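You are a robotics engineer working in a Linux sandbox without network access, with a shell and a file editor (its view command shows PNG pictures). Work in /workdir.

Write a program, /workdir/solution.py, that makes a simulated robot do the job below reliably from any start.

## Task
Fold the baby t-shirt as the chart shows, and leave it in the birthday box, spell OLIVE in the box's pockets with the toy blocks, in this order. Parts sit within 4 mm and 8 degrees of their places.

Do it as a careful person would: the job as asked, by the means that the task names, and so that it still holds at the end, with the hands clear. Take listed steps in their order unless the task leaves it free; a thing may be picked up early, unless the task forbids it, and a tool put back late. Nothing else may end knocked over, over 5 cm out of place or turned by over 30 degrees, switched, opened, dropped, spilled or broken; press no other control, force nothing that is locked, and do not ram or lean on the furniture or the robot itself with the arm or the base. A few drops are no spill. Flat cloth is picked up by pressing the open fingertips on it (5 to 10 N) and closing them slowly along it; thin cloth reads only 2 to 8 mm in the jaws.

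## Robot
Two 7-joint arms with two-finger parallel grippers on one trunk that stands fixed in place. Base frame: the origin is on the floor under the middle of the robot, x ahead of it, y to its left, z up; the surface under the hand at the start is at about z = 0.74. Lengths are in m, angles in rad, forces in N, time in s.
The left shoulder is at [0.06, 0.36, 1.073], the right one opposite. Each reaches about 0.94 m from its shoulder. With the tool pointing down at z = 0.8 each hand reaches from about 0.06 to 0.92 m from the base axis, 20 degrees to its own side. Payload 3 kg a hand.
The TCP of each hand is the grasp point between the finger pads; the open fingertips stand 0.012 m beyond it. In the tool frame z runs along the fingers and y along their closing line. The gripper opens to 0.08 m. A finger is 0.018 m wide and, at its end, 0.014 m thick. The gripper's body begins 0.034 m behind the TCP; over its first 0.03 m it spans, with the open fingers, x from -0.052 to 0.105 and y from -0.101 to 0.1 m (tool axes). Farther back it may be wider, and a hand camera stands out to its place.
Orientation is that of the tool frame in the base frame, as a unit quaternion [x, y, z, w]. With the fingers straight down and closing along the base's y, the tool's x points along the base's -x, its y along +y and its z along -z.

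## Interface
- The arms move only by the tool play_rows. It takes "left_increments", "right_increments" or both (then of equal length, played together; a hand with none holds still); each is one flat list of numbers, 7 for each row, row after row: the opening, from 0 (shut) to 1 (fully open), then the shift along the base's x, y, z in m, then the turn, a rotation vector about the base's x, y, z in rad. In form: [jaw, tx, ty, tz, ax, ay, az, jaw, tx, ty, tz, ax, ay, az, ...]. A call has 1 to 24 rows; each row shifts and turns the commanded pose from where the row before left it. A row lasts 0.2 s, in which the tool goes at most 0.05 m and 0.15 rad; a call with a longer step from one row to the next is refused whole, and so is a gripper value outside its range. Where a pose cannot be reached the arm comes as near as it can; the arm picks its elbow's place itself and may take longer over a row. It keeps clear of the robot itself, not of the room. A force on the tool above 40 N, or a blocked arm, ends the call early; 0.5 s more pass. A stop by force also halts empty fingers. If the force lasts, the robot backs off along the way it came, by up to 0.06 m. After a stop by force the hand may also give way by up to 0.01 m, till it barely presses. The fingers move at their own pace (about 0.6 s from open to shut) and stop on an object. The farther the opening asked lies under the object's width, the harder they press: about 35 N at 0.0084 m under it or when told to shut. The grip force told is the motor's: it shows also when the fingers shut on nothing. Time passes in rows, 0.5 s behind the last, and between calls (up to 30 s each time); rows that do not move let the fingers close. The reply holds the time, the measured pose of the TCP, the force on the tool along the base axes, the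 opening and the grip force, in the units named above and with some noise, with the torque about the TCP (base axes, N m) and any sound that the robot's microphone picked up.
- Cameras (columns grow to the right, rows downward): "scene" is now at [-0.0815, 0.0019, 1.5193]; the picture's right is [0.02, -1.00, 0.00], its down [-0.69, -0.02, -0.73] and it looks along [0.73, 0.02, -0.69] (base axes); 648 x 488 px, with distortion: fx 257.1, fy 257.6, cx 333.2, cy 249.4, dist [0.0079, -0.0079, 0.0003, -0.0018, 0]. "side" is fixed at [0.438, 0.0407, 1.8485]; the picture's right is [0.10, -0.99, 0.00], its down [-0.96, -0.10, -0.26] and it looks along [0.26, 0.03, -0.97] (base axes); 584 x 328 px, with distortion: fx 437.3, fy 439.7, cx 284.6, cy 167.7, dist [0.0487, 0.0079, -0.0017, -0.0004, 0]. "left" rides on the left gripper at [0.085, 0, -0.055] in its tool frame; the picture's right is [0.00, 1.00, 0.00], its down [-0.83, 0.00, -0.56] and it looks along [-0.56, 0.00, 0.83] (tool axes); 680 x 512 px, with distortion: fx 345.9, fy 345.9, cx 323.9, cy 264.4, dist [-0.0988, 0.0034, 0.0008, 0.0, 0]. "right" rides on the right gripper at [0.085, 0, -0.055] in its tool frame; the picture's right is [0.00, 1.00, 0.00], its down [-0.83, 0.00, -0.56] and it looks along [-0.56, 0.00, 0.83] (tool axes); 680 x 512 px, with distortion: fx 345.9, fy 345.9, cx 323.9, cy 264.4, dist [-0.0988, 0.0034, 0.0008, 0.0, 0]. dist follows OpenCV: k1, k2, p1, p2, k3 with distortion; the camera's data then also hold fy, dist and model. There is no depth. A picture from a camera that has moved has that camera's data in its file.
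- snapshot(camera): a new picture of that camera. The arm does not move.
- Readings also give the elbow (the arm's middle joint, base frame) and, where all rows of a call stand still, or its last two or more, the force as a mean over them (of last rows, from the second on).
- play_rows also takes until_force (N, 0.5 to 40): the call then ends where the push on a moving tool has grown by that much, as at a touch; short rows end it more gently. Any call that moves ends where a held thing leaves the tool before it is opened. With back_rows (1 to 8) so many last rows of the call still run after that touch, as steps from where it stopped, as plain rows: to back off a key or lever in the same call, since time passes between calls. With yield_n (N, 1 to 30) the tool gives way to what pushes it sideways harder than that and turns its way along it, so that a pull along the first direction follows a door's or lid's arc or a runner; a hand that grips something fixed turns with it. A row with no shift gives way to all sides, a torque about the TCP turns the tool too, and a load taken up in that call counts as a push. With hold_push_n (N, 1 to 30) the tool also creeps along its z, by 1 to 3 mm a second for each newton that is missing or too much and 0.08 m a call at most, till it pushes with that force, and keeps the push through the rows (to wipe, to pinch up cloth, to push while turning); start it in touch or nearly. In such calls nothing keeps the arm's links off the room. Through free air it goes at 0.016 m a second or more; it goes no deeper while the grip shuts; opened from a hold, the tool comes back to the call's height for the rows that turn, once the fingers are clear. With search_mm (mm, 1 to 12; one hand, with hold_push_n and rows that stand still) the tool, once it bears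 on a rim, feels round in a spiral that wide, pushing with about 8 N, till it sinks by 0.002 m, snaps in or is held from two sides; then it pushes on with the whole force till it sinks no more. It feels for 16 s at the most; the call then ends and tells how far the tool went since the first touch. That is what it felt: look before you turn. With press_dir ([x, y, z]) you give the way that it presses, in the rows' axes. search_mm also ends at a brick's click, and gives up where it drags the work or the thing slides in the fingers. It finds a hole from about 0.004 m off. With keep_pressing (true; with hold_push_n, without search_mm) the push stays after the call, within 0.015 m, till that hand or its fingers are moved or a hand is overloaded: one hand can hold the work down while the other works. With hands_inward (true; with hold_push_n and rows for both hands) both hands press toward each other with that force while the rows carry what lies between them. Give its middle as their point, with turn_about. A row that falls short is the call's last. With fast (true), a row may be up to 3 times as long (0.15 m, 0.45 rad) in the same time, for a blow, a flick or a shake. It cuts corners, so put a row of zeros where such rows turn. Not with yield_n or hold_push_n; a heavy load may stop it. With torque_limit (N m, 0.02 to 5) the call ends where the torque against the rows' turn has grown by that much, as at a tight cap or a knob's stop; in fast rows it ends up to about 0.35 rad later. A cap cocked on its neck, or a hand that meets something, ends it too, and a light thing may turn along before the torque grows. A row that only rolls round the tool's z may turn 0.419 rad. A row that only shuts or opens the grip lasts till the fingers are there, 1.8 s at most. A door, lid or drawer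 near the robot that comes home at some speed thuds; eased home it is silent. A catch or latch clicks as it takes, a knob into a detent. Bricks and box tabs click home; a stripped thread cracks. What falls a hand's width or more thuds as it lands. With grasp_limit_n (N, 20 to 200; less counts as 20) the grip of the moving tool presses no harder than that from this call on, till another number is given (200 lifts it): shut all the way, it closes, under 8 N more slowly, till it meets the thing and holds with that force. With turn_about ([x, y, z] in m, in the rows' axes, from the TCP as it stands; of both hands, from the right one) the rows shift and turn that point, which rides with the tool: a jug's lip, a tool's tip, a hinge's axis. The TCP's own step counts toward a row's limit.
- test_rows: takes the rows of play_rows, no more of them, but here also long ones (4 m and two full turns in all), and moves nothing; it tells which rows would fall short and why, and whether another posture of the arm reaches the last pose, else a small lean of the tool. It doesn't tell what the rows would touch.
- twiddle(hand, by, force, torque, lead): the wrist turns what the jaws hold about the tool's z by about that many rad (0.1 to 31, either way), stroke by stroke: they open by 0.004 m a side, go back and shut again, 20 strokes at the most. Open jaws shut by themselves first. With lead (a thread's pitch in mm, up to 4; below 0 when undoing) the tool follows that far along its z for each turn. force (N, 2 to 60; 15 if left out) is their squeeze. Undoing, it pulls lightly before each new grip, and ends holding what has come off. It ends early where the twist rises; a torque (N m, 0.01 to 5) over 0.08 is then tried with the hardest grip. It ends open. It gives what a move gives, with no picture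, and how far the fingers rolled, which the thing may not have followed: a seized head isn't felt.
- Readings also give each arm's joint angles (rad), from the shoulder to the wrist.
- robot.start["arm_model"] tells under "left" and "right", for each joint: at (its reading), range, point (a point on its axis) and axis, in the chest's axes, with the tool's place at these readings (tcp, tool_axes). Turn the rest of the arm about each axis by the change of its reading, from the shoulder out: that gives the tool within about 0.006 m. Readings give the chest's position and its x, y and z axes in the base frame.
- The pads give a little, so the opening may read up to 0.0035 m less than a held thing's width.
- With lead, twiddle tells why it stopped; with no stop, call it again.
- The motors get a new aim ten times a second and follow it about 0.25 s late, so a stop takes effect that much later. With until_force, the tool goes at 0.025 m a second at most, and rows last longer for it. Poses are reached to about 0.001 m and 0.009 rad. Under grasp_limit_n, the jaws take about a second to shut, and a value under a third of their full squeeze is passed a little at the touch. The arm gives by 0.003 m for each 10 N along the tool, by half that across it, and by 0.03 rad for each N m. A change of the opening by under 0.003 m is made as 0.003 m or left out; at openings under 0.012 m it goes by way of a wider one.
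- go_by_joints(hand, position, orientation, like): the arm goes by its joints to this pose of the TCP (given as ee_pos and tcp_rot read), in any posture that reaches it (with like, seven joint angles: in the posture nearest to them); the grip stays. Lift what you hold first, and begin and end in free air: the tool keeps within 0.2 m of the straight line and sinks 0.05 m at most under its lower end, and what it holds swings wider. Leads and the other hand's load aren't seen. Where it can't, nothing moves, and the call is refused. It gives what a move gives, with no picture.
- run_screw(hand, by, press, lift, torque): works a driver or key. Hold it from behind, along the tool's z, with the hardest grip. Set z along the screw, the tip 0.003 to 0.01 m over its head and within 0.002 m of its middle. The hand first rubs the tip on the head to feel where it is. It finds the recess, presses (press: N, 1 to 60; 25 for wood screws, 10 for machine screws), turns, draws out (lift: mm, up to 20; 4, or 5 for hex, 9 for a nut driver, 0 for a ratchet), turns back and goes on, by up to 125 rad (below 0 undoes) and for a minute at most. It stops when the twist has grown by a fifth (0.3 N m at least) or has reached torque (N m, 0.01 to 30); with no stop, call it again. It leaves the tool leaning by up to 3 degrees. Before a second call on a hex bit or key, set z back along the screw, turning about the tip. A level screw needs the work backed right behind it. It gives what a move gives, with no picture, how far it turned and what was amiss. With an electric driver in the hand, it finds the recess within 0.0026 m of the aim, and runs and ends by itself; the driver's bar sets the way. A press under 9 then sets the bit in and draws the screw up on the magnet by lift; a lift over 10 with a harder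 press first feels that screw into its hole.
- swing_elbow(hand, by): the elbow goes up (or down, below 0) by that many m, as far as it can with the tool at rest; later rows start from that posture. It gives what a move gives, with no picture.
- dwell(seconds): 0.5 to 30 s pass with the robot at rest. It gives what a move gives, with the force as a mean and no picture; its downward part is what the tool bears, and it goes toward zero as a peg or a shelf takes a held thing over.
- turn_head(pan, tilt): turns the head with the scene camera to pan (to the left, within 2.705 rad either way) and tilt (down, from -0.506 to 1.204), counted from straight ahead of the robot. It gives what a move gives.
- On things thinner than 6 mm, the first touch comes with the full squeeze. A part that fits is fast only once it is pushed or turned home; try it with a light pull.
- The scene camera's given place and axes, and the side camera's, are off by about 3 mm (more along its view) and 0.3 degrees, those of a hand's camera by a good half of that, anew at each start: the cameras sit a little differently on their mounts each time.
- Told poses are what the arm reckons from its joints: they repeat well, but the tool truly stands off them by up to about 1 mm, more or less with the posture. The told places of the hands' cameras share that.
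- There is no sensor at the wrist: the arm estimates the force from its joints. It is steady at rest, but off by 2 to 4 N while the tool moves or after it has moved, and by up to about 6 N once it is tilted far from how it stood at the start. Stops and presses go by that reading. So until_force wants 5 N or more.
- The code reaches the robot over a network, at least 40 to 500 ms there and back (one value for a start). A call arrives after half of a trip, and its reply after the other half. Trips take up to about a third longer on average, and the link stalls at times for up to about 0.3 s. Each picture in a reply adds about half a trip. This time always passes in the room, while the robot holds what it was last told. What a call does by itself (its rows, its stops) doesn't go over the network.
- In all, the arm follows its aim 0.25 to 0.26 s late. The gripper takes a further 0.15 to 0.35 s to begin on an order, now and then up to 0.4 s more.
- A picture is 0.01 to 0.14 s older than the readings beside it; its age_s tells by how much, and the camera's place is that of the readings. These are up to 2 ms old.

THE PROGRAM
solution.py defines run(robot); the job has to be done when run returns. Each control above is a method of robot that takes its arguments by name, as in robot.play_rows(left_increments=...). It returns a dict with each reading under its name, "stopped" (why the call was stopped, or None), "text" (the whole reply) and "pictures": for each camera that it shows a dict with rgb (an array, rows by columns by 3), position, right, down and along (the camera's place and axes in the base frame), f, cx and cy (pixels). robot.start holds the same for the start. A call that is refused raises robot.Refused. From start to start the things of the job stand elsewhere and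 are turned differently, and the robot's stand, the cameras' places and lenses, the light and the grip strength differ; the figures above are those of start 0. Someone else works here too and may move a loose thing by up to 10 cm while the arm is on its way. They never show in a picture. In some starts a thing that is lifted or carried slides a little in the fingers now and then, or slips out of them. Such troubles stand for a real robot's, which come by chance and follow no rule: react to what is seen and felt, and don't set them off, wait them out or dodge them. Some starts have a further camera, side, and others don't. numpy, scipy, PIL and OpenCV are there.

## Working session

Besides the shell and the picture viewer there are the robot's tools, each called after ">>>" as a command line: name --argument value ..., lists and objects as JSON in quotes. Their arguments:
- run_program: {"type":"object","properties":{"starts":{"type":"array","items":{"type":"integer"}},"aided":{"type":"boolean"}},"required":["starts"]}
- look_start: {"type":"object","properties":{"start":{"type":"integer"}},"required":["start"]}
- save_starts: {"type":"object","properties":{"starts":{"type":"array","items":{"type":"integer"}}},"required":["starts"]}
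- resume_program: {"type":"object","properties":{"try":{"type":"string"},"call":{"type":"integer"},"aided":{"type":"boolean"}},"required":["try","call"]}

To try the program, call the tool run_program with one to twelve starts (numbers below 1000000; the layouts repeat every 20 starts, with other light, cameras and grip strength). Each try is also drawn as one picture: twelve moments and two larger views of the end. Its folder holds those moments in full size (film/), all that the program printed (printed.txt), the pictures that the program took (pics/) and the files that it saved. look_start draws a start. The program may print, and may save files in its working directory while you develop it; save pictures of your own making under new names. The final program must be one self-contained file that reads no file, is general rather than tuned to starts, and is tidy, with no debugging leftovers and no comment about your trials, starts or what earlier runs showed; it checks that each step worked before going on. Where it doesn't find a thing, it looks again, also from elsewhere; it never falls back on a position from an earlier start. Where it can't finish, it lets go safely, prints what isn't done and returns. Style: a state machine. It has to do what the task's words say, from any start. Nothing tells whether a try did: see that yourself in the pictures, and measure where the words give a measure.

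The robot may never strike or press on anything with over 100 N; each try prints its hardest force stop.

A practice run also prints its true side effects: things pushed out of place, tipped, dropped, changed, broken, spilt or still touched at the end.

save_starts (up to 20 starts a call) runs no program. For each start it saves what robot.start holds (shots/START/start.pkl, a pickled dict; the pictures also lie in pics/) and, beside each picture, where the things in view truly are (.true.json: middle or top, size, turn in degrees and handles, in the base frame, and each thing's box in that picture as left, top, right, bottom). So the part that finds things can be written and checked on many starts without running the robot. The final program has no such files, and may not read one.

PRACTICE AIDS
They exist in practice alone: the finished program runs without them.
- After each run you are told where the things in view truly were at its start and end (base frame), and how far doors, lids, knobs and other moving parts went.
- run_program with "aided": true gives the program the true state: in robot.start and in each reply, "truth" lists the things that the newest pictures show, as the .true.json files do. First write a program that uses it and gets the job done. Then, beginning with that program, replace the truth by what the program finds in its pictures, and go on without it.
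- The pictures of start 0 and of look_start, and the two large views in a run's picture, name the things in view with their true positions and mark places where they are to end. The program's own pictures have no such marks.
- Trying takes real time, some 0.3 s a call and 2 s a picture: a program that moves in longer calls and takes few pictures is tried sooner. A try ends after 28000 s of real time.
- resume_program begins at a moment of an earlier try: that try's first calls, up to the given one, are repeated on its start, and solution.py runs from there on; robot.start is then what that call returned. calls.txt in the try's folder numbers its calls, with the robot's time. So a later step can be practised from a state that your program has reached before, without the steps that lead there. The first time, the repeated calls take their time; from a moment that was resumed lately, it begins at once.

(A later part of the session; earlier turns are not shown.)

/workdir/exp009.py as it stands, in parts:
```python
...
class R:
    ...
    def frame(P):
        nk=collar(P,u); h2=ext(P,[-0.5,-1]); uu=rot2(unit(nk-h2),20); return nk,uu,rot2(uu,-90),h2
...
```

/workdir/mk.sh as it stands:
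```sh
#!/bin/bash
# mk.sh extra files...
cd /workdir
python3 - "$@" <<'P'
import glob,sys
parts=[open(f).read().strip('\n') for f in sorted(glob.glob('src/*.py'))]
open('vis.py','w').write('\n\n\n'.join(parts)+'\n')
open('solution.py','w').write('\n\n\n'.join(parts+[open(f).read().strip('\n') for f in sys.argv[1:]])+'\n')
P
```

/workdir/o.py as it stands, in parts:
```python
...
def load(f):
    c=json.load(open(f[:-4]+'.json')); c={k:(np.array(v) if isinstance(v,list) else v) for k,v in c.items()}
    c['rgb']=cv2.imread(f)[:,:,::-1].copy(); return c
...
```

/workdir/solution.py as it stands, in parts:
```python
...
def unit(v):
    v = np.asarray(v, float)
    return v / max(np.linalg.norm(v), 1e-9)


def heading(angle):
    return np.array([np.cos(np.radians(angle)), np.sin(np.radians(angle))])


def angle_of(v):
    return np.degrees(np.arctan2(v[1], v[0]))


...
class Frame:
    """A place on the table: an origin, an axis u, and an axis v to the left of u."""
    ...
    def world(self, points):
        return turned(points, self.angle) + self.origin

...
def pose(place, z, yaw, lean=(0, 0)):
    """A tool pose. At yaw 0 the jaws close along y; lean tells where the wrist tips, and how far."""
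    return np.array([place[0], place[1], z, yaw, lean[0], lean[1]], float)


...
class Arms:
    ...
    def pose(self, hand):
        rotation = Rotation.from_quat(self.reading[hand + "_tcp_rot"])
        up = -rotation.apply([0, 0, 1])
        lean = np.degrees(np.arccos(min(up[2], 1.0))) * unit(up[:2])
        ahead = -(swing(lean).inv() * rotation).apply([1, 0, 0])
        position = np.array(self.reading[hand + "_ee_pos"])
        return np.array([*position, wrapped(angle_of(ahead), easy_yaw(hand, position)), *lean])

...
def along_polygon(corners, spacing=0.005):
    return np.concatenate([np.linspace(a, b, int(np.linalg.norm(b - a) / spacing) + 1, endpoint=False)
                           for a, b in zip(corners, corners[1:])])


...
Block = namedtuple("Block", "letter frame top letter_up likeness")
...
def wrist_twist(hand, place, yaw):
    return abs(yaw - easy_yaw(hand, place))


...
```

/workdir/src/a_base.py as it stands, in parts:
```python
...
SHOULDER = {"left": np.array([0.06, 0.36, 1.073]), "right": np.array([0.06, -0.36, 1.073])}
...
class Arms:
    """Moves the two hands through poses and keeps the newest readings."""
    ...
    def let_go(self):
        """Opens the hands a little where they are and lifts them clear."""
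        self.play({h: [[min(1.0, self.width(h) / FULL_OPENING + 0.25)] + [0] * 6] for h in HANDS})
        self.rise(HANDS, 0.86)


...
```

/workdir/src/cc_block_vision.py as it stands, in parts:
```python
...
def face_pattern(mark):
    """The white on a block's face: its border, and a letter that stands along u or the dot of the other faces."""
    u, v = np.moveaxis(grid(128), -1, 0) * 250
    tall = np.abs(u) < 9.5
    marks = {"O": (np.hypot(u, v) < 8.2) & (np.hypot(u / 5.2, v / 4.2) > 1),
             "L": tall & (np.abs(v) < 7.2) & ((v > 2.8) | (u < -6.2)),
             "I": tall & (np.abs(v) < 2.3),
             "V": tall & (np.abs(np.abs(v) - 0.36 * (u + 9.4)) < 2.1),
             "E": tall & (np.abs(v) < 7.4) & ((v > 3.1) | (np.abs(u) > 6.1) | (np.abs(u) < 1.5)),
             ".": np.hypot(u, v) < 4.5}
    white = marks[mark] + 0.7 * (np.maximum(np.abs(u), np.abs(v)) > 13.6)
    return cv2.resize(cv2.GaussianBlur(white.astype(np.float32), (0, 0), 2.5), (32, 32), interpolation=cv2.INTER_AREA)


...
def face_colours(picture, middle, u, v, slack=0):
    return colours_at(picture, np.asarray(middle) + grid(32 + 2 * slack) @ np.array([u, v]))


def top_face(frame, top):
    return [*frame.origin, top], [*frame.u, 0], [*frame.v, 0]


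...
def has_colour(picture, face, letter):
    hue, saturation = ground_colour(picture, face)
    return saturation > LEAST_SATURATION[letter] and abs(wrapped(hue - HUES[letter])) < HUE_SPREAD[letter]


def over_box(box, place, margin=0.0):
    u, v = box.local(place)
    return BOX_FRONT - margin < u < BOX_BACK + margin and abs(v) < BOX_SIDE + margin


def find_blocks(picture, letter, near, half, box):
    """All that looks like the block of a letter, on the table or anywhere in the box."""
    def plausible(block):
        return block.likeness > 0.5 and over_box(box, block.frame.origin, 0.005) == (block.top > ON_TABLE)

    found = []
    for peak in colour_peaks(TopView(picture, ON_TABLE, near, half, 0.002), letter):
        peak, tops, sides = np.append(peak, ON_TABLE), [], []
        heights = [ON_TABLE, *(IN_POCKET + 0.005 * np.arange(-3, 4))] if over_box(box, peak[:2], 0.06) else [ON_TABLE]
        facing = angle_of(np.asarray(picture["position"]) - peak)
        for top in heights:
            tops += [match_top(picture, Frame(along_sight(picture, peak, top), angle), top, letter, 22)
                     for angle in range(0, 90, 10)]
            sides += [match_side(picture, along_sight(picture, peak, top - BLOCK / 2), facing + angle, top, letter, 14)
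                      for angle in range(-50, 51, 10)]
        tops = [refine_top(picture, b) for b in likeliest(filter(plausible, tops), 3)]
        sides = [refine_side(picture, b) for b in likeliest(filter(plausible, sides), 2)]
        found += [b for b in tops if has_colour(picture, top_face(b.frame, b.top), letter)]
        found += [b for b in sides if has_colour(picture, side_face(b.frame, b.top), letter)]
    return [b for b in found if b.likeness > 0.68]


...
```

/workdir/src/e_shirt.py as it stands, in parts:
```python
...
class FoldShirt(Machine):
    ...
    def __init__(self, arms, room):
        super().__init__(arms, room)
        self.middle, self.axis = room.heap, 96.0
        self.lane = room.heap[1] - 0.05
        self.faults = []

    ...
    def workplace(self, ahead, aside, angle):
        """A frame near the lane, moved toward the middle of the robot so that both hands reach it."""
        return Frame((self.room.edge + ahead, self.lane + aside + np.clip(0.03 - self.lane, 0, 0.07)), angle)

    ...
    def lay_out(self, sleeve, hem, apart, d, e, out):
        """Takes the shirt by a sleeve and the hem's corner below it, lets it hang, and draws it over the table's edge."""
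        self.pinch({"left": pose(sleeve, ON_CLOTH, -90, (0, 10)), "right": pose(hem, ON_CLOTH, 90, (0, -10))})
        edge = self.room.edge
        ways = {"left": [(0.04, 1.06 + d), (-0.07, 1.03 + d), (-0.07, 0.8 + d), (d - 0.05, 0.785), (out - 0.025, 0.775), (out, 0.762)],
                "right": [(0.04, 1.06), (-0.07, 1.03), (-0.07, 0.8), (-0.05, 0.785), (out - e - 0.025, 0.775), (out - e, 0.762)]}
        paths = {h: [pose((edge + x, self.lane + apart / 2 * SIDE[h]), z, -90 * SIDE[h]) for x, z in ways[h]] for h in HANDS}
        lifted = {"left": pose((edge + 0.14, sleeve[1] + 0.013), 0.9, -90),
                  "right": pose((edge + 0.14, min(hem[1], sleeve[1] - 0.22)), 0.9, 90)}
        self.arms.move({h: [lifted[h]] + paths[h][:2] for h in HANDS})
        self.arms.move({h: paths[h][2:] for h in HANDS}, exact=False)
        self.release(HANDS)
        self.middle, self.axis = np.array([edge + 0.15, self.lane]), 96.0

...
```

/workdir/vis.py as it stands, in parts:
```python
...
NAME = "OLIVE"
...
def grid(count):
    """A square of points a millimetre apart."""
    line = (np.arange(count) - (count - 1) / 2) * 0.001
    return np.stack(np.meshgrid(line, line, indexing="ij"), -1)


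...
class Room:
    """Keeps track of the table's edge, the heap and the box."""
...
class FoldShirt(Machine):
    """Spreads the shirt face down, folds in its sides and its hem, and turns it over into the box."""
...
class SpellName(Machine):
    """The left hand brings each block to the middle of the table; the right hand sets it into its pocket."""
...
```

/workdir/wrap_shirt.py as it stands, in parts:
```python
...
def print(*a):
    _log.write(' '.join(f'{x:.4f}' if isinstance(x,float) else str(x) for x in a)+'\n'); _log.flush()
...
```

View /workdir/v/a.png

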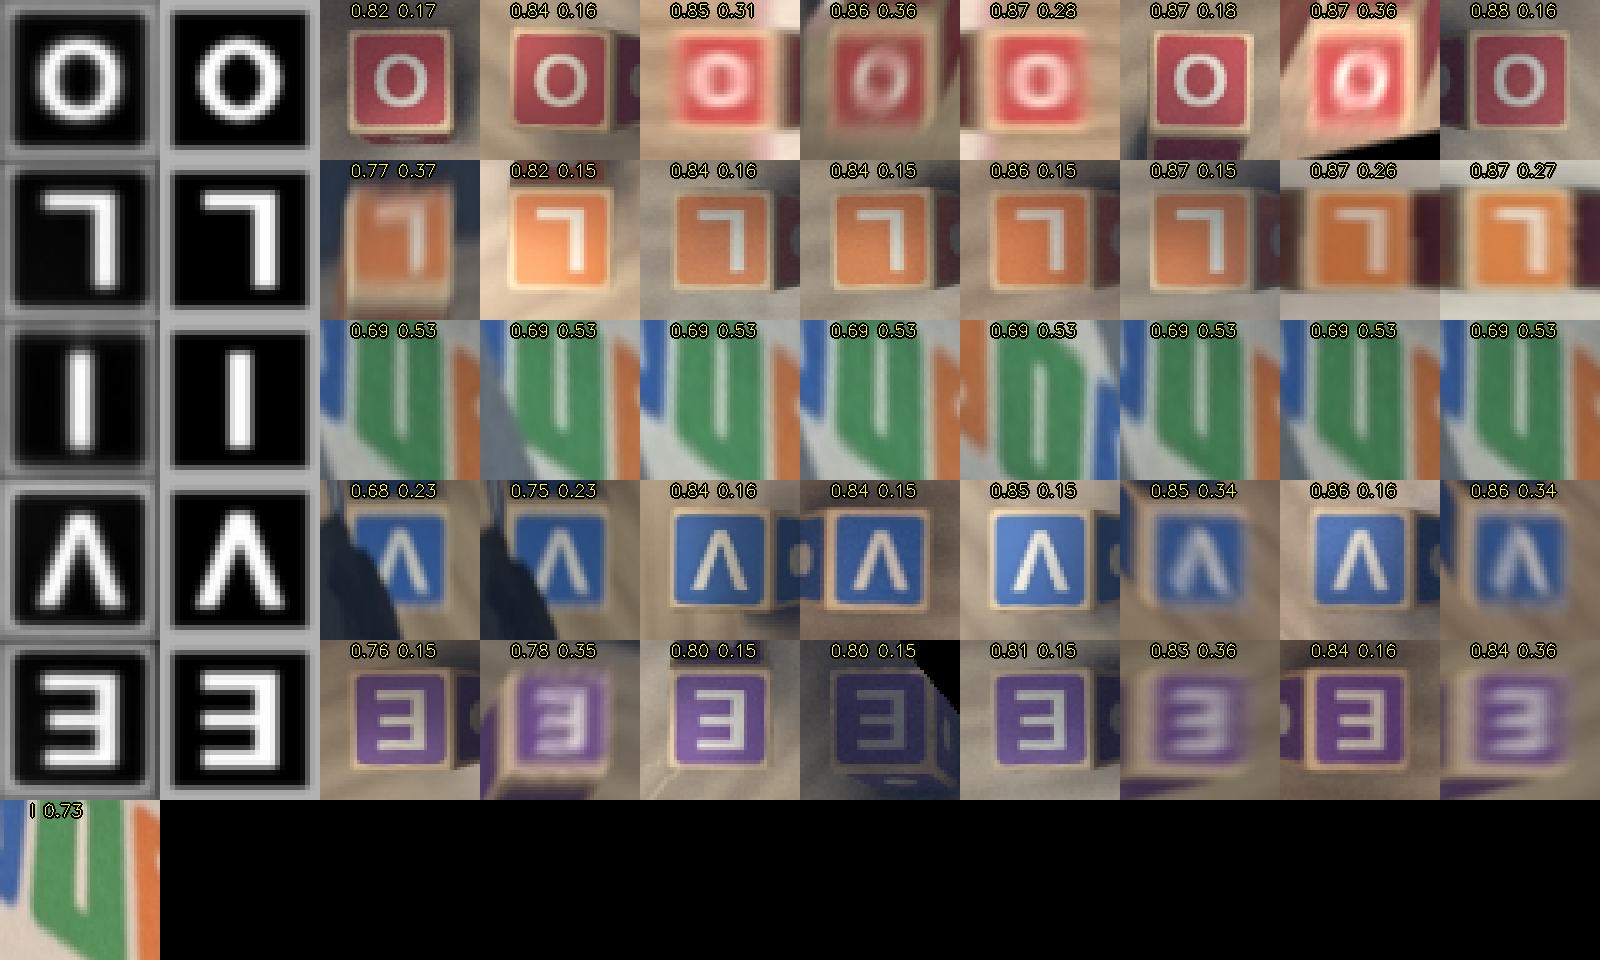

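```bash
cd /workdir && python3 - <<'E'
import pickle,numpy as np,o,cv2
from vis import *
R=pickle.load(open('/workdir/v/faces.pkl','rb'))
chart=lambda r:r[1]=='I' and (r[6]>0.45 or r[2][0]>0.955) and r[3]<0.75
def pat(mark,w,a,b,blur):
    u, v = np.moveaxis(grid(128), -1, 0) * 250
    tall = np.abs(u) < 9.5
    marks = {"O": (np.hypot(u, v) < 8.2) & (np.hypot(u / 5.2, v / 4.2) > 1),
             "L": tall & (np.abs(v) < 7.2) & ((v > 2.8) | (u < -6.2)),
             "I": tall & (np.abs(v) < 2.3),
             "V": tall & (np.abs(np.abs(v) - 0.36 * (u + 9.4)) < 2.1),
             "E": tall & (np.abs(v) < 7.4) & ((v > 3.1) | (np.abs(u) > 6.1) | (np.abs(u) < 1.5))}
    out=np.maximum(np.abs(u), np.abs(v))
    white = marks[mark] + w * (out > a) - b*(out>15)
    return cv2.resize(cv2.GaussianBlur(white.astype(np.float32), (0, 0), blur), (32, 32), interpolation=cv2.INTER_AREA)
for P in ((0.7,13.6,0,2.5),(0.5,13.6,0,2.5),(0.55,13.4,0.15,2.5),(0.55,13.3,0.15,3.2),(0.45,13.3,0.1,3.0)):
    pt={L:pat(L,*P) for L in NAME}
    sc=np.array([cv2.matchTemplate(np.ascontiguousarray(r[4][7:-7,7:-7].min(-1)),pt[r[1]],cv2.TM_CCOEFF_NORMED).max() for r in R]); c=np.array([chart(r) for r in R])
    print(P,'real',np.sort(sc[~c])[:8].round(2),np.percentile(sc[~c],[5,50]).round(3),'chart',c.sum(),sc[c].max().round(2))
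def border(r):
    w=r[4][8:-8,8:-8].min(-1); g=np.median(w[np.abs(np.abs(grid(32)).max(-1)-0.011)<0.001]); top=np.sort(w[7:-7,7:-7].ravel())[-25:].mean()
    return min(np.median(np.rot90(w,k)[:3,4:-4].max(0)) -g for k in range(4))/(top-g)
b=np.array([border(r) for r in R]); print(np.sort(b[~c])[:12].round(2),np.sort(b[c])[-5:].round(2))
E
```

```text
(0.7, 13.6, 0, 2.5) real [0.68 0.7  0.75 0.76 0.77 0.77 0.78 0.78] [0.834 0.91 ] chart 18 0.73
(0.5, 13.6, 0, 2.5) real [0.71 0.75 0.76 0.78 0.79 0.81 0.81 0.82] [0.856 0.926] chart 18 0.72
(0.55, 13.4, 0.15, 2.5) real [0.72 0.76 0.78 0.79 0.81 0.82 0.82 0.83] [0.863 0.931] chart 18 0.72
(0.55, 13.3, 0.15, 3.2) real [0.73 0.77 0.78 0.8  0.81 0.83 0.83 0.84] [0.873 0.939] chart 18 0.72
(0.45, 13.3, 0.1, 3.0) real [0.73 0.73 0.79 0.8  0.81 0.81 0.81 0.83] [0.857 0.927] chart 18 0.71
[-0.14  0.07  0.07  0.08  0.12  0.16  0.16  0.17  0.17  0.17  0.18  0.18] [-0.01  0.    0.    0.01  0.01]
```

```bash
cd /workdir && python3 - <<'E'
s=open('/workdir/src/cc_block_vision.py').read()
s=s.replace('''    white = marks[mark] + 0.7 * (np.maximum(np.abs(u), np.abs(v)) > 13.6)
    return cv2.resize(cv2.GaussianBlur(white.astype(np.float32), (0, 0), 2.5)''','''    out = np.maximum(np.abs(u), np.abs(v))
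    white = marks[mark] + 0.55 * (out > 13.3) - 0.15 * (out > 15)
    return cv2.resize(cv2.GaussianBlur(white.astype(np.float32), (0, 0), 3.2)''')
s=s.replace('''def over_box(box''','''def has_border(picture, face):
    """Whether bare wood shows along all four sides of a face; a tile on the chart has no such frame."""
    white = face_colours(picture, *face).min(-1)
    ground = np.median(white[np.abs(np.abs(grid(32)).max(-1) - 0.011) < 0.001])
    border = min(np.median(np.rot90(white, k)[:3, 4:-4].max(0)) for k in range(4))
    return border - ground > 0.04 * (white.max() - ground)


def over_box(box''')
s=s.replace('''        found += [b for b in tops if has_colour(picture, top_face(b.frame, b.top), letter)]
''','''        found += [b for b in tops if has_colour(picture, top_face(b.frame, b.top), letter)
                  and (b.likeness > 0.8 or has_border(picture, top_face(b.frame, b.top)))]
''')
open('/workdir/src/cc_block_vision.py','w').write(s)
E
cat > src/g_run.py <<'E'
# ---------------------------------------------------------------- the job

def run(robot):
    arms = Arms(robot)
    undone = {"shirt": ["the shirt is not folded into the box"], "name": ["the name is not spelled"]}
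    try:
        room = Room(arms)
        shirt = FoldShirt(arms, room)
        shirt.run(shirt.open_heap)
        undone["shirt"] = shirt.faults
        name = SpellName(arms, room)
        try:
            name.run(name.survey)
        finally:
            undone["name"] = [f"the {letter} is not in its pocket" for letter in NAME if letter not in name.seated]
    except Exception as trouble:
        print("Giving up:", repr(trouble))
    try:
        arms.let_go()
    except (Trouble, robot.Refused) as trouble:
        print("The hands could not be lifted clear:", trouble)
    undone = undone["shirt"] + undone["name"]
    print("Not done: " + "; ".join(undone) + "." if undone else "Done.")
E
cat > exp017.py <<'E'
V={0:dict(),1:dict(RESPREAD=(0.26,0.08,0.075,0.3)),2:dict(RESPREAD=(0.28,0.07,0.06,0.3),SLEEVE_SHIFT=0.0),3:dict(SLEEVE_SHIFT=0.024),
   4:dict(RESPREAD=(0.27,0.07,0.06,0.32),FAR_LINES=(0.076,0.075)),5:dict(RESPREAD=(0.265,0.07,0.07,0.32),SLEEVE_SHIFT=0.02),6:dict(RESPREAD=(0.27,0.08,0.08,0.3),FAR_LINES=(0.074,0.075)),
   8:dict(SLEEVE_SHIFT=0.0,FOLD_INSET=0.002),10:dict(RESPREAD=(0.26,0.07,0.06,0.3),END_LEAN=25),
   9:dict(),29:dict(FOLD_INSET=0.0,FOLD_OPENING=0.25),49:dict(FOLD_INSET=0.01,FOLD_OPENING=0.3,END_LEAN=30)}
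_run=run
def run(robot):
    k=sid(robot); t0=time.time()
    if k==9:
        f=robot.start['pictures']['scene']['f']; k=min(F9,key=lambda n:abs(F9[n]-f))
    print('exp',k,V[k])
    for n,v in V[k].items(): setattr(FoldShirt,n,v)
    _run(Spy(robot))
    print('real',time.time()-t0)
E
ls shots
```

```text
0
1
10
11
12
13
14
15
16
17
18
19
2
3
4
5
6
7
8
9
```

>>> save_starts --starts '[29,49]'

```text
shots/29: start.pkl, pics/000_scene.true.json, pics/000_right.true.json, pics/000_left.true.json, pics/000_side.true.json
shots/49: start.pkl, pics/000_scene.true.json, pics/000_right.true.json, pics/000_left.true.json, pics/000_side.true.json
```

```bash
cd /workdir && python3 - <<'E'
import pickle
F={}
for k in (9,29,49):
    s=pickle.load(open(f'shots/{k}/start.pkl','rb')); print(k,s['right_ee_pos'],s['pictures']['scene']['f'],s['pictures']['scene']['position']); F[k]=s['pictures']['scene']['f']
t=open('exp017.py').read(); open('exp017.py','w').write(f'F9={F}\n'+t)
E
cat > fake4.py <<'E'
"""dry run of the whole job with scripted sight"""
import sys,pickle,json,glob,numpy as np,o
from scipy.spatial.transform import Rotation as Rot
import solution as S
VERB=len(sys.argv)>2
class Fake:
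    class Refused(Exception): pass
    def __init__(s,k):
        global W
        W=s; s.start=pickle.load(open(f'shots/{k}/start.pkl','rb')); s.st=dict(s.start); s.st['stopped']=None; s.st['text']=''
        f=glob.glob(f'/workdir/shots/{k}/pics/*scene*.true.json'); t=json.load(open(f[0])); t=t if isinstance(t,list) else t.get('things',t)
        C=dict(zip(('red','orange','green','blue','purple'),'OLIVE'))
        s.B={C[x['name'].split()[0]]:[np.array(x['centre']),Rot.from_euler('z',x['yaw']+90,degrees=True)] for x in t if 'block' in x['name']}
        s.held={}; s.box=S.Frame((0.841,-0.3-0.2*(k%20==9)),0); s.n=0
    def play_rows(s,left_increments=None,right_increments=None,**kw):
        for h,rows in (('left',left_increments),('right',right_increments)):
            if not rows: continue
            rows=np.array(rows).reshape(-1,7); assert len(rows)<=24
            p=np.array(s.st[h+'_ee_pos']); q=Rot.from_quat(s.st[h+'_tcp_rot'])
            for r in rows:
                assert 0<=r[0]<=1 and np.linalg.norm(r[1:4])<=0.05 and np.linalg.norm(r[4:])<=0.15,(h,r)
                if r[0]==0 and h not in s.held:
                    for L,(c,R) in s.B.items():
                        if np.linalg.norm(c-p)<0.025: s.held[h]=(L,q.inv().apply(c-p),q.inv()*R)
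                if r[0]>0.4 and h in s.held:
                    L=s.held.pop(h)[0]; c,R=s.B[L]; M=R.as_matrix(); i=np.argmax(np.abs(M[2])); up=M[:,i]*np.sign(M[2,i]); ax=np.cross(up,[0,0,1])
                    s.B[L]=[np.array([*c[:2],0.778 if S.over_box(s.box,c[:2]) else 0.756]),Rot.from_rotvec(S.unit(ax)*np.arcsin(np.linalg.norm(ax)))*R]
                p=p+r[1:4]; q=Rot.from_rotvec(r[4:])*q
                if h in s.held: L,d,R=s.held[h]; s.B[L]=[p+q.apply(d),q*R]
            s.st[h+'_ee_pos']=p.round(4).tolist(); s.st[h+'_tcp_rot']=q.as_quat().tolist(); s.st[h+'_width']=0.031 if h in s.held else max(0.003,r[0]*0.08); s.st[h+'_grip_force']=30 if r[0]==0 else 0
        s.st["time_s"]+=0.5+0.2*len(left_increments or right_increments)/7
        a=S.Arms.__new__(S.Arms); a.reading=s.st
        for h in S.HANDS:
            if S.wrist_twist(h,a.pose(h),a.pose(h)[3])>150: S.print('TWIST',h,a.pose(h))
        if VERB: S.print('         ',f"{s.st['time_s']:.1f}",a.pose('left').round(3),a.pose('right').round(3),kw or '')
        return dict(s.st)
    def dwell(s,seconds): return dict(s.st)
    def snapshot(s,camera): return {'pictures':{camera:o.load('runs/002_start0/pics/007_left.png') if camera=='left' and s.n==0 else dict(o.load('runs/013_start5/pics/085_right.png'),position=np.array(s.st[camera+'_ee_pos']))}}
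def block(L):
    c,R=W.B[L]; M=R.as_matrix(); up=M[2,2]>0.9; a=M[:,0] if abs(M[2,0])<0.5 else M[:,1]
    return S.Block(L,S.Frame(c[:2],S.angle_of(a)),S.ON_TABLE if c[2]<0.76 else S.IN_POCKET,up,0.9)
S.mount_error=lambda p:np.zeros(3)
S.find_blocks=lambda pic,L,near,half,box: [block(L)] if (np.abs(W.B[L][0][:2]-near)<half).all() else []
S.find_box=lambda *a:W.box
S.fit_pockets=lambda *a:(W.box,0.3)
S.match_top=lambda pic,g,top,L,slack:block(L)
S.refine_top=lambda pic,b:b
S.shows_letter=lambda pic,b,out: W.B[b.letter][1].apply([0,0,1])[:2]@S.heading(out)>0.9
def poly(fr,c): c=np.array(c,float); return fr.world(S.along_polygon(np.vstack([c,c[:1]]),0.001))
H=S.SHIRT_HALF; real=S.shirt_outline; init=S.FoldShirt.__init__
def ini(self,*a):
    init(self,*a); W.job=self
S.FoldShirt.__init__=ini
def outline(pic,near,z,*a):
    if a: return real(pic,near,z,*a)
    j=W.job; v=j.visits; l=j.lane; W.n+=1
    if not v['spread']: return real(pic,(0.77,0.1),0.748)+(0,l-0.045)
    if not v['draw_in']:
        far=H*[1,-1]
        if v['spread']<2: far=far.copy(); far[-2,1]=-0.09
        return poly(S.Frame((0.62,l+0.18),100),np.vstack([H,far[::-1]]))
    if not v['turn_strip']:
        fr=S.Frame((0.62,l+0.18),100) if v['draw_in']==1 else S.Frame((0.728,l+0.18),92)
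        return poly(fr,np.vstack([H,[[-0.34,-0.073],[-0.022,-0.075],[0,-0.042]]]))
    if not v['turn_packet']: return poly(S.Frame(j.middle,j.axis),[[0.17,0.042],[0.148,0.075],[-0.17,0.075],[-0.17,-0.075],[0.148,-0.075],[0.17,-0.042]])
    return poly(S.Frame(j.middle,j.axis*(not v['check'])),[[0.09,0.042],[0.07,0.075],[-0.09,0.075],[-0.09,-0.075],[0.07,-0.075],[0.09,-0.042]])
S.shirt_outline=outline
for k in eval(sys.argv[1]): S.run(Fake(k))
E
./mk.sh wrap_shirt.py exp017.py && python3 fake4.py "[0,1,2,3,4,5,6,8,10,9,29,49]"; grep -E "exp|Done|Not done|Giving|TWIST|reach|rror" log.txt; python3 fake4.py "[9]" v; head -120 log.txt | cut -c1-200
```

```text
9 [0.5019, -0.229, 1.0721] 278.6 [-0.0824 -0.0148  1.5201]
29 [0.5908, -0.3212, 1.0407] 322.0 [-0.0821 -0.0093  1.5191]
49 [0.5285, -0.2181, 1.0253] 260.7 [-0.083  -0.0135  1.5186]
exp 0 {}
Done.
exp 1 {'RESPREAD': (0.26, 0.08, 0.075, 0.3)}
Done.
exp 2 {'RESPREAD': (0.28, 0.07, 0.06, 0.3), 'SLEEVE_SHIFT': 0.0}
Done.
exp 3 {'SLEEVE_SHIFT': 0.024}
Done.
exp 4 {'RESPREAD': (0.27, 0.07, 0.06, 0.32), 'FAR_LINES': (0.076, 0.075)}
Done.
exp 5 {'RESPREAD': (0.265, 0.07, 0.07, 0.32), 'SLEEVE_SHIFT': 0.02}
Done.
exp 6 {'RESPREAD': (0.27, 0.08, 0.08, 0.3), 'FAR_LINES': (0.074, 0.075)}
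Done.
exp 8 {'SLEEVE_SHIFT': 0.0, 'FOLD_INSET': 0.002}
Done.
exp 10 {'RESPREAD': (0.26, 0.07, 0.06, 0.3), 'END_LEAN': 25}
Done.
exp 9 {}
Done.
exp 29 {'FOLD_INSET': 0.0, 'FOLD_OPENING': 0.25}
Done.
exp 49 {'FOLD_INSET': 0.01, 'FOLD_OPENING': 0.3, 'END_LEAN': 30}
Done.
exp 9 {}
0 s: open_heap
          2.9 [  0.764  -0.078   1.108 -90.    -22.078   1.732] [ 0.53  -0.486  0.95  90.    -0.    -0.   ] 
          5.6 [  0.693  -0.034   0.756 -90.     -0.     10.   ] [  0.74   -0.186   0.756  90.      0.    -10.   ] 
          6.5 [  0.693  -0.034   0.756 -90.     -0.     10.   ] [  0.74   -0.186   0.756  90.      0.    -10.   ] {'hold_push_n': 4}
    pinch {'left': (array([  0.693 ,  -0.0345,   0.7565, -90.    ,  -0.    ,  10.    ]), 0.003, 30), 'right': (array([  0.74  ,  -0.1865,   0.7565,  90.    ,   0.    , -10.    ]), 0.003, 30)}
          9.6 [  0.448  -0.006   1.1   -90.     -0.      0.   ] [ 0.448 -0.286  1.03  90.     0.    -0.   ] 
          13.1 [  0.798  -0.006   0.762 -90.    -10.3     5.115] [ 0.738 -0.286  0.762 90.     0.    -0.   ] 
          14.8 [  0.798  -0.006   0.846 -90.    -10.3     5.115] [ 0.738 -0.286  0.846 90.     0.    -0.   ] 
15 s: spread
          16.7 [  0.668  -0.128   1.108 -90.    -10.916  -3.235] [ 0.53  -0.486  0.95  90.     0.    -0.   ] 
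    flat [0.6191 0.0334] 100.1023 0.8356 far [0.1566 0.1952 0.1727 0.1201 0.1078 0.0952]
          19.2 [  0.83   -0.016   0.756 -90.    -19.77   19.652] [  0.76   -0.279   0.756  90.      0.    -10.   ] 
          20.1 [  0.83   -0.016   0.756 -90.    -19.77   19.652] [  0.76   -0.279   0.756  90.      0.    -10.   ] {'hold_push_n': 4}
    pinch {'left': (array([  0.8298,  -0.0158,   0.7565, -90.    , -19.7696,  19.652 ]), 0.003, 30), 'right': (array([  0.7604,  -0.2789,   0.7565,  90.    ,   0.    , -10.    ]), 0.003, 30)}
          23.4 [  0.448  -0.012   1.1   -90.      0.     -0.   ] [ 0.448 -0.282  1.03  90.    -0.     0.   ] 
          27.1 [  0.818  -0.012   0.762 -90.    -17.51    8.582] [ 0.758 -0.282  0.762 90.    -0.     0.   ] 
          28.8 [  0.818  -0.012   0.846 -90.    -17.51    8.582] [ 0.758 -0.282  0.846 90.    -0.     0.   ] 
29 s: spread
          30.7 [  0.668  -0.128   1.108 -90.    -10.916  -3.235] [ 0.53  -0.486  0.95  90.    -0.     0.   ] 
    flat [0.6192 0.0331] 100.2130 1.0000 far [0.1555 0.1953 0.1723 0.1291 0.1268 0.1245]
    side [0.1873 0.1164] [0.076 0.071]
          33.4 [  0.821  -0.032   0.756 -79.787 -22.67   11.675] [  0.791  -0.263   0.756 100.213  -0.      0.   ] 
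          34.3 [  0.821  -0.032   0.756 -79.787 -22.67   11.675] [  0.791  -0.263   0.756 100.213  -0.      0.   ] {'hold_push_n': 4}
    pinch {'left': (array([  0.8213,  -0.0321,   0.7565, -79.787 , -22.6702,  11.6753]), 0.003, 30), 'right': (array([  0.7909,  -0.2631,   0.7565, 100.213 ,  -0.    ,   0.    ]), 0.003, 30)}
          38.0 [  0.604  -0.083   0.766 -79.787  -0.      0.   ] [  0.702  -0.279   0.766 100.213  -0.      0.   ] 
          39.7 [  0.595  -0.085   0.85  -79.787  -0.      0.   ] [  0.692  -0.281   0.85  100.213  -0.      0.   ] 
40 s: draw_in
          41.4 [  0.668  -0.128   1.108 -90.    -10.916  -3.235] [ 0.53  -0.486  0.95  90.    -0.     0.   ] 
    flat [0.6197 0.0337] 100.0740 0.9436 far [0.0751 0.0747 0.0743 0.0739 0.0735 0.073 ]
          43.9 [  0.69   -0.035   0.763 -79.926  -0.     -0.   ] [  0.722  -0.222   0.763 100.074  -0.      0.   ] 
          44.8 [  0.69   -0.035   0.763 -79.926  -0.     -0.   ] [  0.722  -0.222   0.763 100.074  -0.      0.   ] {'hold_push_n': 6}
          46.1 [  0.788  -0.044   0.763 -88.    -12.675   7.043] [ 0.793 -0.234  0.763 92.    -0.     0.   ] {'hold_push_n': 6}
          47.0 [  0.788  -0.044   0.83  -88.    -12.675   7.043] [ 0.793 -0.234  0.83  92.    -0.     0.   ] 
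47 s: draw_in
          49.1 [  0.694  -0.119   1.108 -90.    -13.959  -1.446] [ 0.53  -0.486  0.95  90.    -0.     0.   ] 
    flat [0.7276 0.0338] 92.1282 1.0000 far [0.0751 0.0747 0.0743 0.0738 0.0733 0.0728]
    side [0.1863 0.1171] [0.0833 0.0792]
          51.6 [  0.545  -0.073   0.756 -87.872  -0.     -0.   ] [ 0.622 -0.292  0.756 92.128 -0.     0.   ] 
          52.5 [  0.545  -0.073   0.756 -87.872  -0.     -0.   ] [ 0.622 -0.292  0.756 92.128 -0.     0.   ] {'hold_push_n': 4}
    pinch {'left': (array([  0.5452,  -0.073 ,   0.7565, -87.8718,  -0.    ,  -0.    ]), 0.003, 30), 'right': (array([ 0.6225, -0.2923,  0.7565, 92.1282, -0.    ,  0.    ]), 0.003, 30)}
          55.4 [  0.751  -0.077   0.766 -87.872  -8.028   5.079] [ 0.698 -0.29   0.766 92.128 -0.     0.   ] 
          57.1 [  0.761  -0.077   0.85  -87.872  -8.028   5.079] [ 0.708 -0.289  0.85  92.128 -0.     0.   ] 
57 s: turn_strip
          58.8 [  0.734  -0.118   1.108 -90.    -20.803   2.748] [ 0.53  -0.486  0.95  90.    -0.     0.   ] 
    band [ 0.734  -0.1384] 92.1282 length 0.3400 widths [0.15 0.15 0.15 0.15 0.15 0.15 0.15]
          61.3 [  0.73   -0.044   0.764 -87.872  -0.     -0.   ] [ 0.739 -0.263  0.764 92.128 -0.     0.   ] 
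          62.2 [  0.73   -0.044   0.764 -87.872  -0.     -0.   ] [ 0.739 -0.263  0.764 92.128 -0.     0.   ] {'hold_push_n': 5}
          65.1 [   0.786   -0.041    0.764 -158.     -11.818    6.525] [ 0.582 -0.123  0.764 22.     0.     0.   ] {'hold_push_n': 5}
          66.0 [   0.786   -0.041    0.83  -158.     -11.818    6.525] [ 0.582 -0.123  0.83  22.     0.     0.   ] 
66 s: turn_strip
          70.3 [ 0.68  -0.076  1.108  0.     3.007  6.334] [ 0.53  -0.486  0.95  90.    -0.     0.   ] 
    band [ 0.6958 -0.0774] 22.0000 length 0.3400 widths [0.15 0.15 0.15 0.15 0.15 0.15 0.15]
          73.2 [  0.529  -0.089   0.758 -68.     -2.997   7.417] [  0.568  -0.185   0.758 112.      2.997  -7.417] 
          74.1 [  0.529  -0.089   0.758 -68.     -2.997   7.417] [  0.568  -0.185   0.758 112.      2.997  -7.417] {'hold_push_n': 4}
    pinch {'left': (array([  0.5292,  -0.0886,   0.758 , -68.    ,  -2.9969,   7.4175]), 0.003, 30), 'right': (array([  0.5682,  -0.185 ,   0.758 , 112.    ,   2.9969,  -7.4175]), 0.003, 30)}
          75.2 [  0.464  -0.115   0.768 -68.     -2.997   7.417] [  0.503  -0.211   0.768 112.      2.997  -7.417] 
          79.7 [  0.737  -0.005   0.772 -68.     -2.997   7.417] [  0.776  -0.101   0.772 112.      2.997  -7.417] 
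          81.4 [  0.748  -0.      0.856 -68.     -2.997   7.417] [  0.787  -0.097   0.856 112.      2.997  -7.417] 
81 s: turn_packet
          83.9 [ 0.689 -0.073  1.108 -0.     1.702  7.085] [ 0.53  -0.486  0.95  90.     0.    -0.   ] 
    band [ 0.7053 -0.0735] 22.0000 length 0.1800 widths [0.15 0.15 0.15 0.15 0.15 0.15 0.15]
          87.2 [  0.53    0.194   0.95  -90.      0.      0.   ] [ 0.705 -0.074  0.772 22.    -0.    -0.   ] 
          88.1 [  0.53    0.194   0.95  -90.      0.      0.   ] [ 0.705 -0.074  0.772 22.    -0.    -0.   ] {'hold_push_n': 6}
          93.4 [  0.53    0.194   0.95  -90.      0.      0.   ] [  0.638  -0.116   0.772 180.      0.      0.   ] {'hold_push_n': 6}
          94.3 [  0.53    0.194   0.95  -90.      0.      0.   ] [  0.638  -0.116   0.83  180.      0.      0.   ] 
94 s: turn_packet
          97.0 [ 0.62  -0.116  1.108  0.     8.193  3.241] [ 0.53  -0.486  0.95  90.     0.    -0.   ] 
    band [ 0.6401 -0.1165] 180.0000 length 0.1800 widths [0.15 0.15 0.15 0.15 0.15 0.15 0.15]
          99.7 [ 0.62  -0.116  1.108  0.     8.193  3.241] [ 0.718 -0.489  1.004 -0.    16.    -0.   ] 
    box (array([ 0.841, -0.5  ]), 0.0)
          103.0 [  0.53    0.194   0.95  -90.      0.     -0.   ] [ 0.722 -0.116  0.76  90.     0.     0.   ] 
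          103.9 [  0.53    0.194   0.95  -90.      0.     -0.   ] [ 0.722 -0.116  0.76  90.     0.     0.   ] {'hold_push_n': 4}
    pinch {'right': (array([ 0.722 , -0.1165,  0.76  , 90.    ,  0.    ,  0.    ]), 0.003, 30)}
          106.2 [  0.53    0.194   0.95  -90.      0.     -0.   ] [ 0.6   -0.116  0.975 90.     0.     0.   ] 
          109.9 [  0.53    0.194   0.95  -90.      0.     -0.   ] [  0.769  -0.5     0.96   90.    -25.      0.   ] 
          113.0 [  0.53    0.194   0.95  -90.      0.     -0.   ] [  0.619  -0.5     0.768  90.    -15.     -0.   ] 
    laid {'right': (array([  0.619,  -0.5  ,   0.768,  90.   , -15.   ,  -0.   ]), 0.003, 30)}
          114.7 [  0.53    0.194   0.95  -90.      0.     -0.   ] [  0.619  -0.5     0.852  90.    -15.     -0.   ] 
115 s: check
          115.4 [  0.53    0.194   0.95  -90.      0.     -0.   ] [  0.619  -0.5     0.852  90.    -15.     -0.   ] 
          118.3 [  0.53    0.194   0.95  -90.      0.     -0.   ] [ 0.726 -0.5    1.004  0.    16.     0.   ] 
    box (array([ 0.841, -0.5  ]), 0.0)
    final [ 0.6969 -0.5   ] 0.0000 length 0.1800 widths [0.15 0.15 0.15 0.15 0.15 0.15 0.15] 0.1500
118 s: survey
          121.0 [ 0.5   0.42  0.98 -0.    0.    0.  ] [ 0.726 -0.5    1.004  0.    16.     0.   ] 
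          121.7 [ 0.5   0.42  0.98 -0.    0.    0.  ] [ 0.726 -0.5    1.004  0.    16.    -0.   ] 
    box (array([ 0.841, -0.5  ]), 0.0)
    seat O [-91. 554.] 1.0000 (0.772, np.True_, 0.9)
    seat L [-248.  581.] -65.0000 (0.772, np.True_, 0.9)
    seat I [-14. 768.] 7.0000 (0.772, np.True_, 0.9)
    seat V [-148.  640.] 53.0000 (0.772, np.True_, 0.9)
    seat E [-166.  840.] -28.0000 (0.772, np.True_, 0.9)
          123.6 [ 0.712  0.174  1.028  0.    12.     0.   ] [ 0.5  -0.6   0.98  0.    0.   -0.  ] 
    saw O [0.75 0.15] 1.0000 (0.772, np.True_, 0.9)
    saw L [0.593 0.129] -65.0000 (0.772, np.True_, 0.9)
    saw I [0.827 0.268] 7.0000 (0.772, np.True_, 0.9)
    saw V [0.693 0.092] 53.0000 (0.772, np.True_, 0.9)
    saw E [0.675 0.244] -28.0000 (0.772, np.True_, 0.9)
124 s: choose
    letter O
124 s: fetch
          126.3 [  0.75    0.15    0.847 -89.     -0.     -0.   ] [ 0.5  -0.6   0.98 -0.    0.   -0.  ] 
    saw O [0.75 0.15] 1.0000 (0.772, np.True_, 0.9)
          127.4 [  0.75    0.15    0.789 -89.     -0.     -0.   ] [ 0.5  -0.6   0.98 -0.    0.   -0.  ] 
          128.1 [  0.75    0.15    0.767 -89.     -0.     -0.   ] [ 0.5  -0.6   0.98 -0.    0.   -0.  ] {'until_force': 12}
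          128.8 [  0.75    0.15    0.767 -89.     -0.     -0.   ] [ 0.5  -0.6   0.98 -0.    0.   -0.  ] 
    took [ 0.  0.  0.  0. -0. -0.] [-89.  -0.  -0.] 0.0310 30
          129.7 [  0.75   0.15   0.84 -89.    -0.    -0.  ] [ 0.5  -0.6   0.98 -0.    0.   -0.  ] 
          131.4 [  0.658   0.      0.783 -90.     -0.     -0.   ] [ 0.5  -0.6   0.98 -0.    0.   -0.  ] 
          132.1 [  0.658   0.      0.764 -90.     -0.     -0.   ] [ 0.5  -0.6   0.98 -0.    0.   -0.  ] {'until_force': 6}
    down [ 0.    -0.    -0.003 -0.     0.     0.   ]
          132.8 [  0.658   0.      0.764 -90.     -0.     -0.   ] [ 0.5  -0.6   0.98 -0.    0.   -0.  ] 
          133.7 [  0.658   0.      0.84  -90.     -0.     -0.   ] [ 0.5  -0.6   0.98 -0.    0.   -0.  ] 
134 s: choose
    letter O
134 s: insert
          136.4 [ 0.5   0.42  0.98  0.    0.   -0.  ] [ 0.5  -0.6   0.98 -0.    0.   -0.  ] 
          139.5 [ 0.5   0.42  0.98 -0.    0.   -0.  ] [ 0.658  0.     0.847 90.     0.     0.   ] 
    saw O [0.658 0.   ] 0.0000 (0.772, np.True_, 0.9)
```

```bash
cd /workdir && python3 - <<'E'
s=open('src/e_shirt.py').read()
s=s.replace('''        self.lane = room.heap[1] - 0.05
''','''        self.lane = room.heap[1] - (0.05 if room.heap[1] > 0 else 0.03)
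''')
s=s.replace('''        edge = self.room.edge
        ways''','''        edge, (shoulder_x, shoulder_y, _) = self.room.edge, SHOULDER["left"]
        out = min(out, shoulder_x + np.sqrt(0.8 ** 2 - (shoulder_y - self.lane - apart / 2) ** 2) - edge)
        ways''')
s=s.replace("np.clip(0.03 - self.lane, 0, 0.07)","np.clip(0.03 - self.lane, 0, 0.05)")
open('src/e_shirt.py','w').write(s)
t=open('exp017.py').read()
t='IDS.update({29:[0.5908, -0.3212, 1.0407],49:[0.5285, -0.2181, 1.0253]})\n'+t[t.index('V={'):]
t=t.replace('''    if k==9:
        f=robot.start['pictures']['scene']['f']; k=min(F9,key=lambda n:abs(F9[n]-f))
''','')
open('exp017.py','w').write(t)
E
./mk.sh wrap_shirt.py exp017.py && python3 fake4.py "[0,1,2,3,4,5,6,8,10,9,29,49]"; grep -E "exp|Done|Not done|Giving|TWIST|reach|rror" log.txt | cut -c1-20 | paste -s
```

```text
exp 0 {}	Done.	exp 1 {'RESPREAD': (	Done.	exp 2 {'RESPREAD': (	Done.	exp 3 {'SLEEVE_SHIFT	Done.	exp 4 {'RESPREAD': (	Done.	exp 5 {'RESPREAD': (	Done.	exp 6 {'RESPREAD': (	Done.	exp 8 {'SLEEVE_SHIFT	Done.	exp 10 {'RESPREAD': 	Done.	exp 9 {}	Done.	exp 29 {'FOLD_INSET'	Done.	exp 49 {'FOLD_INSET'	Done.
```

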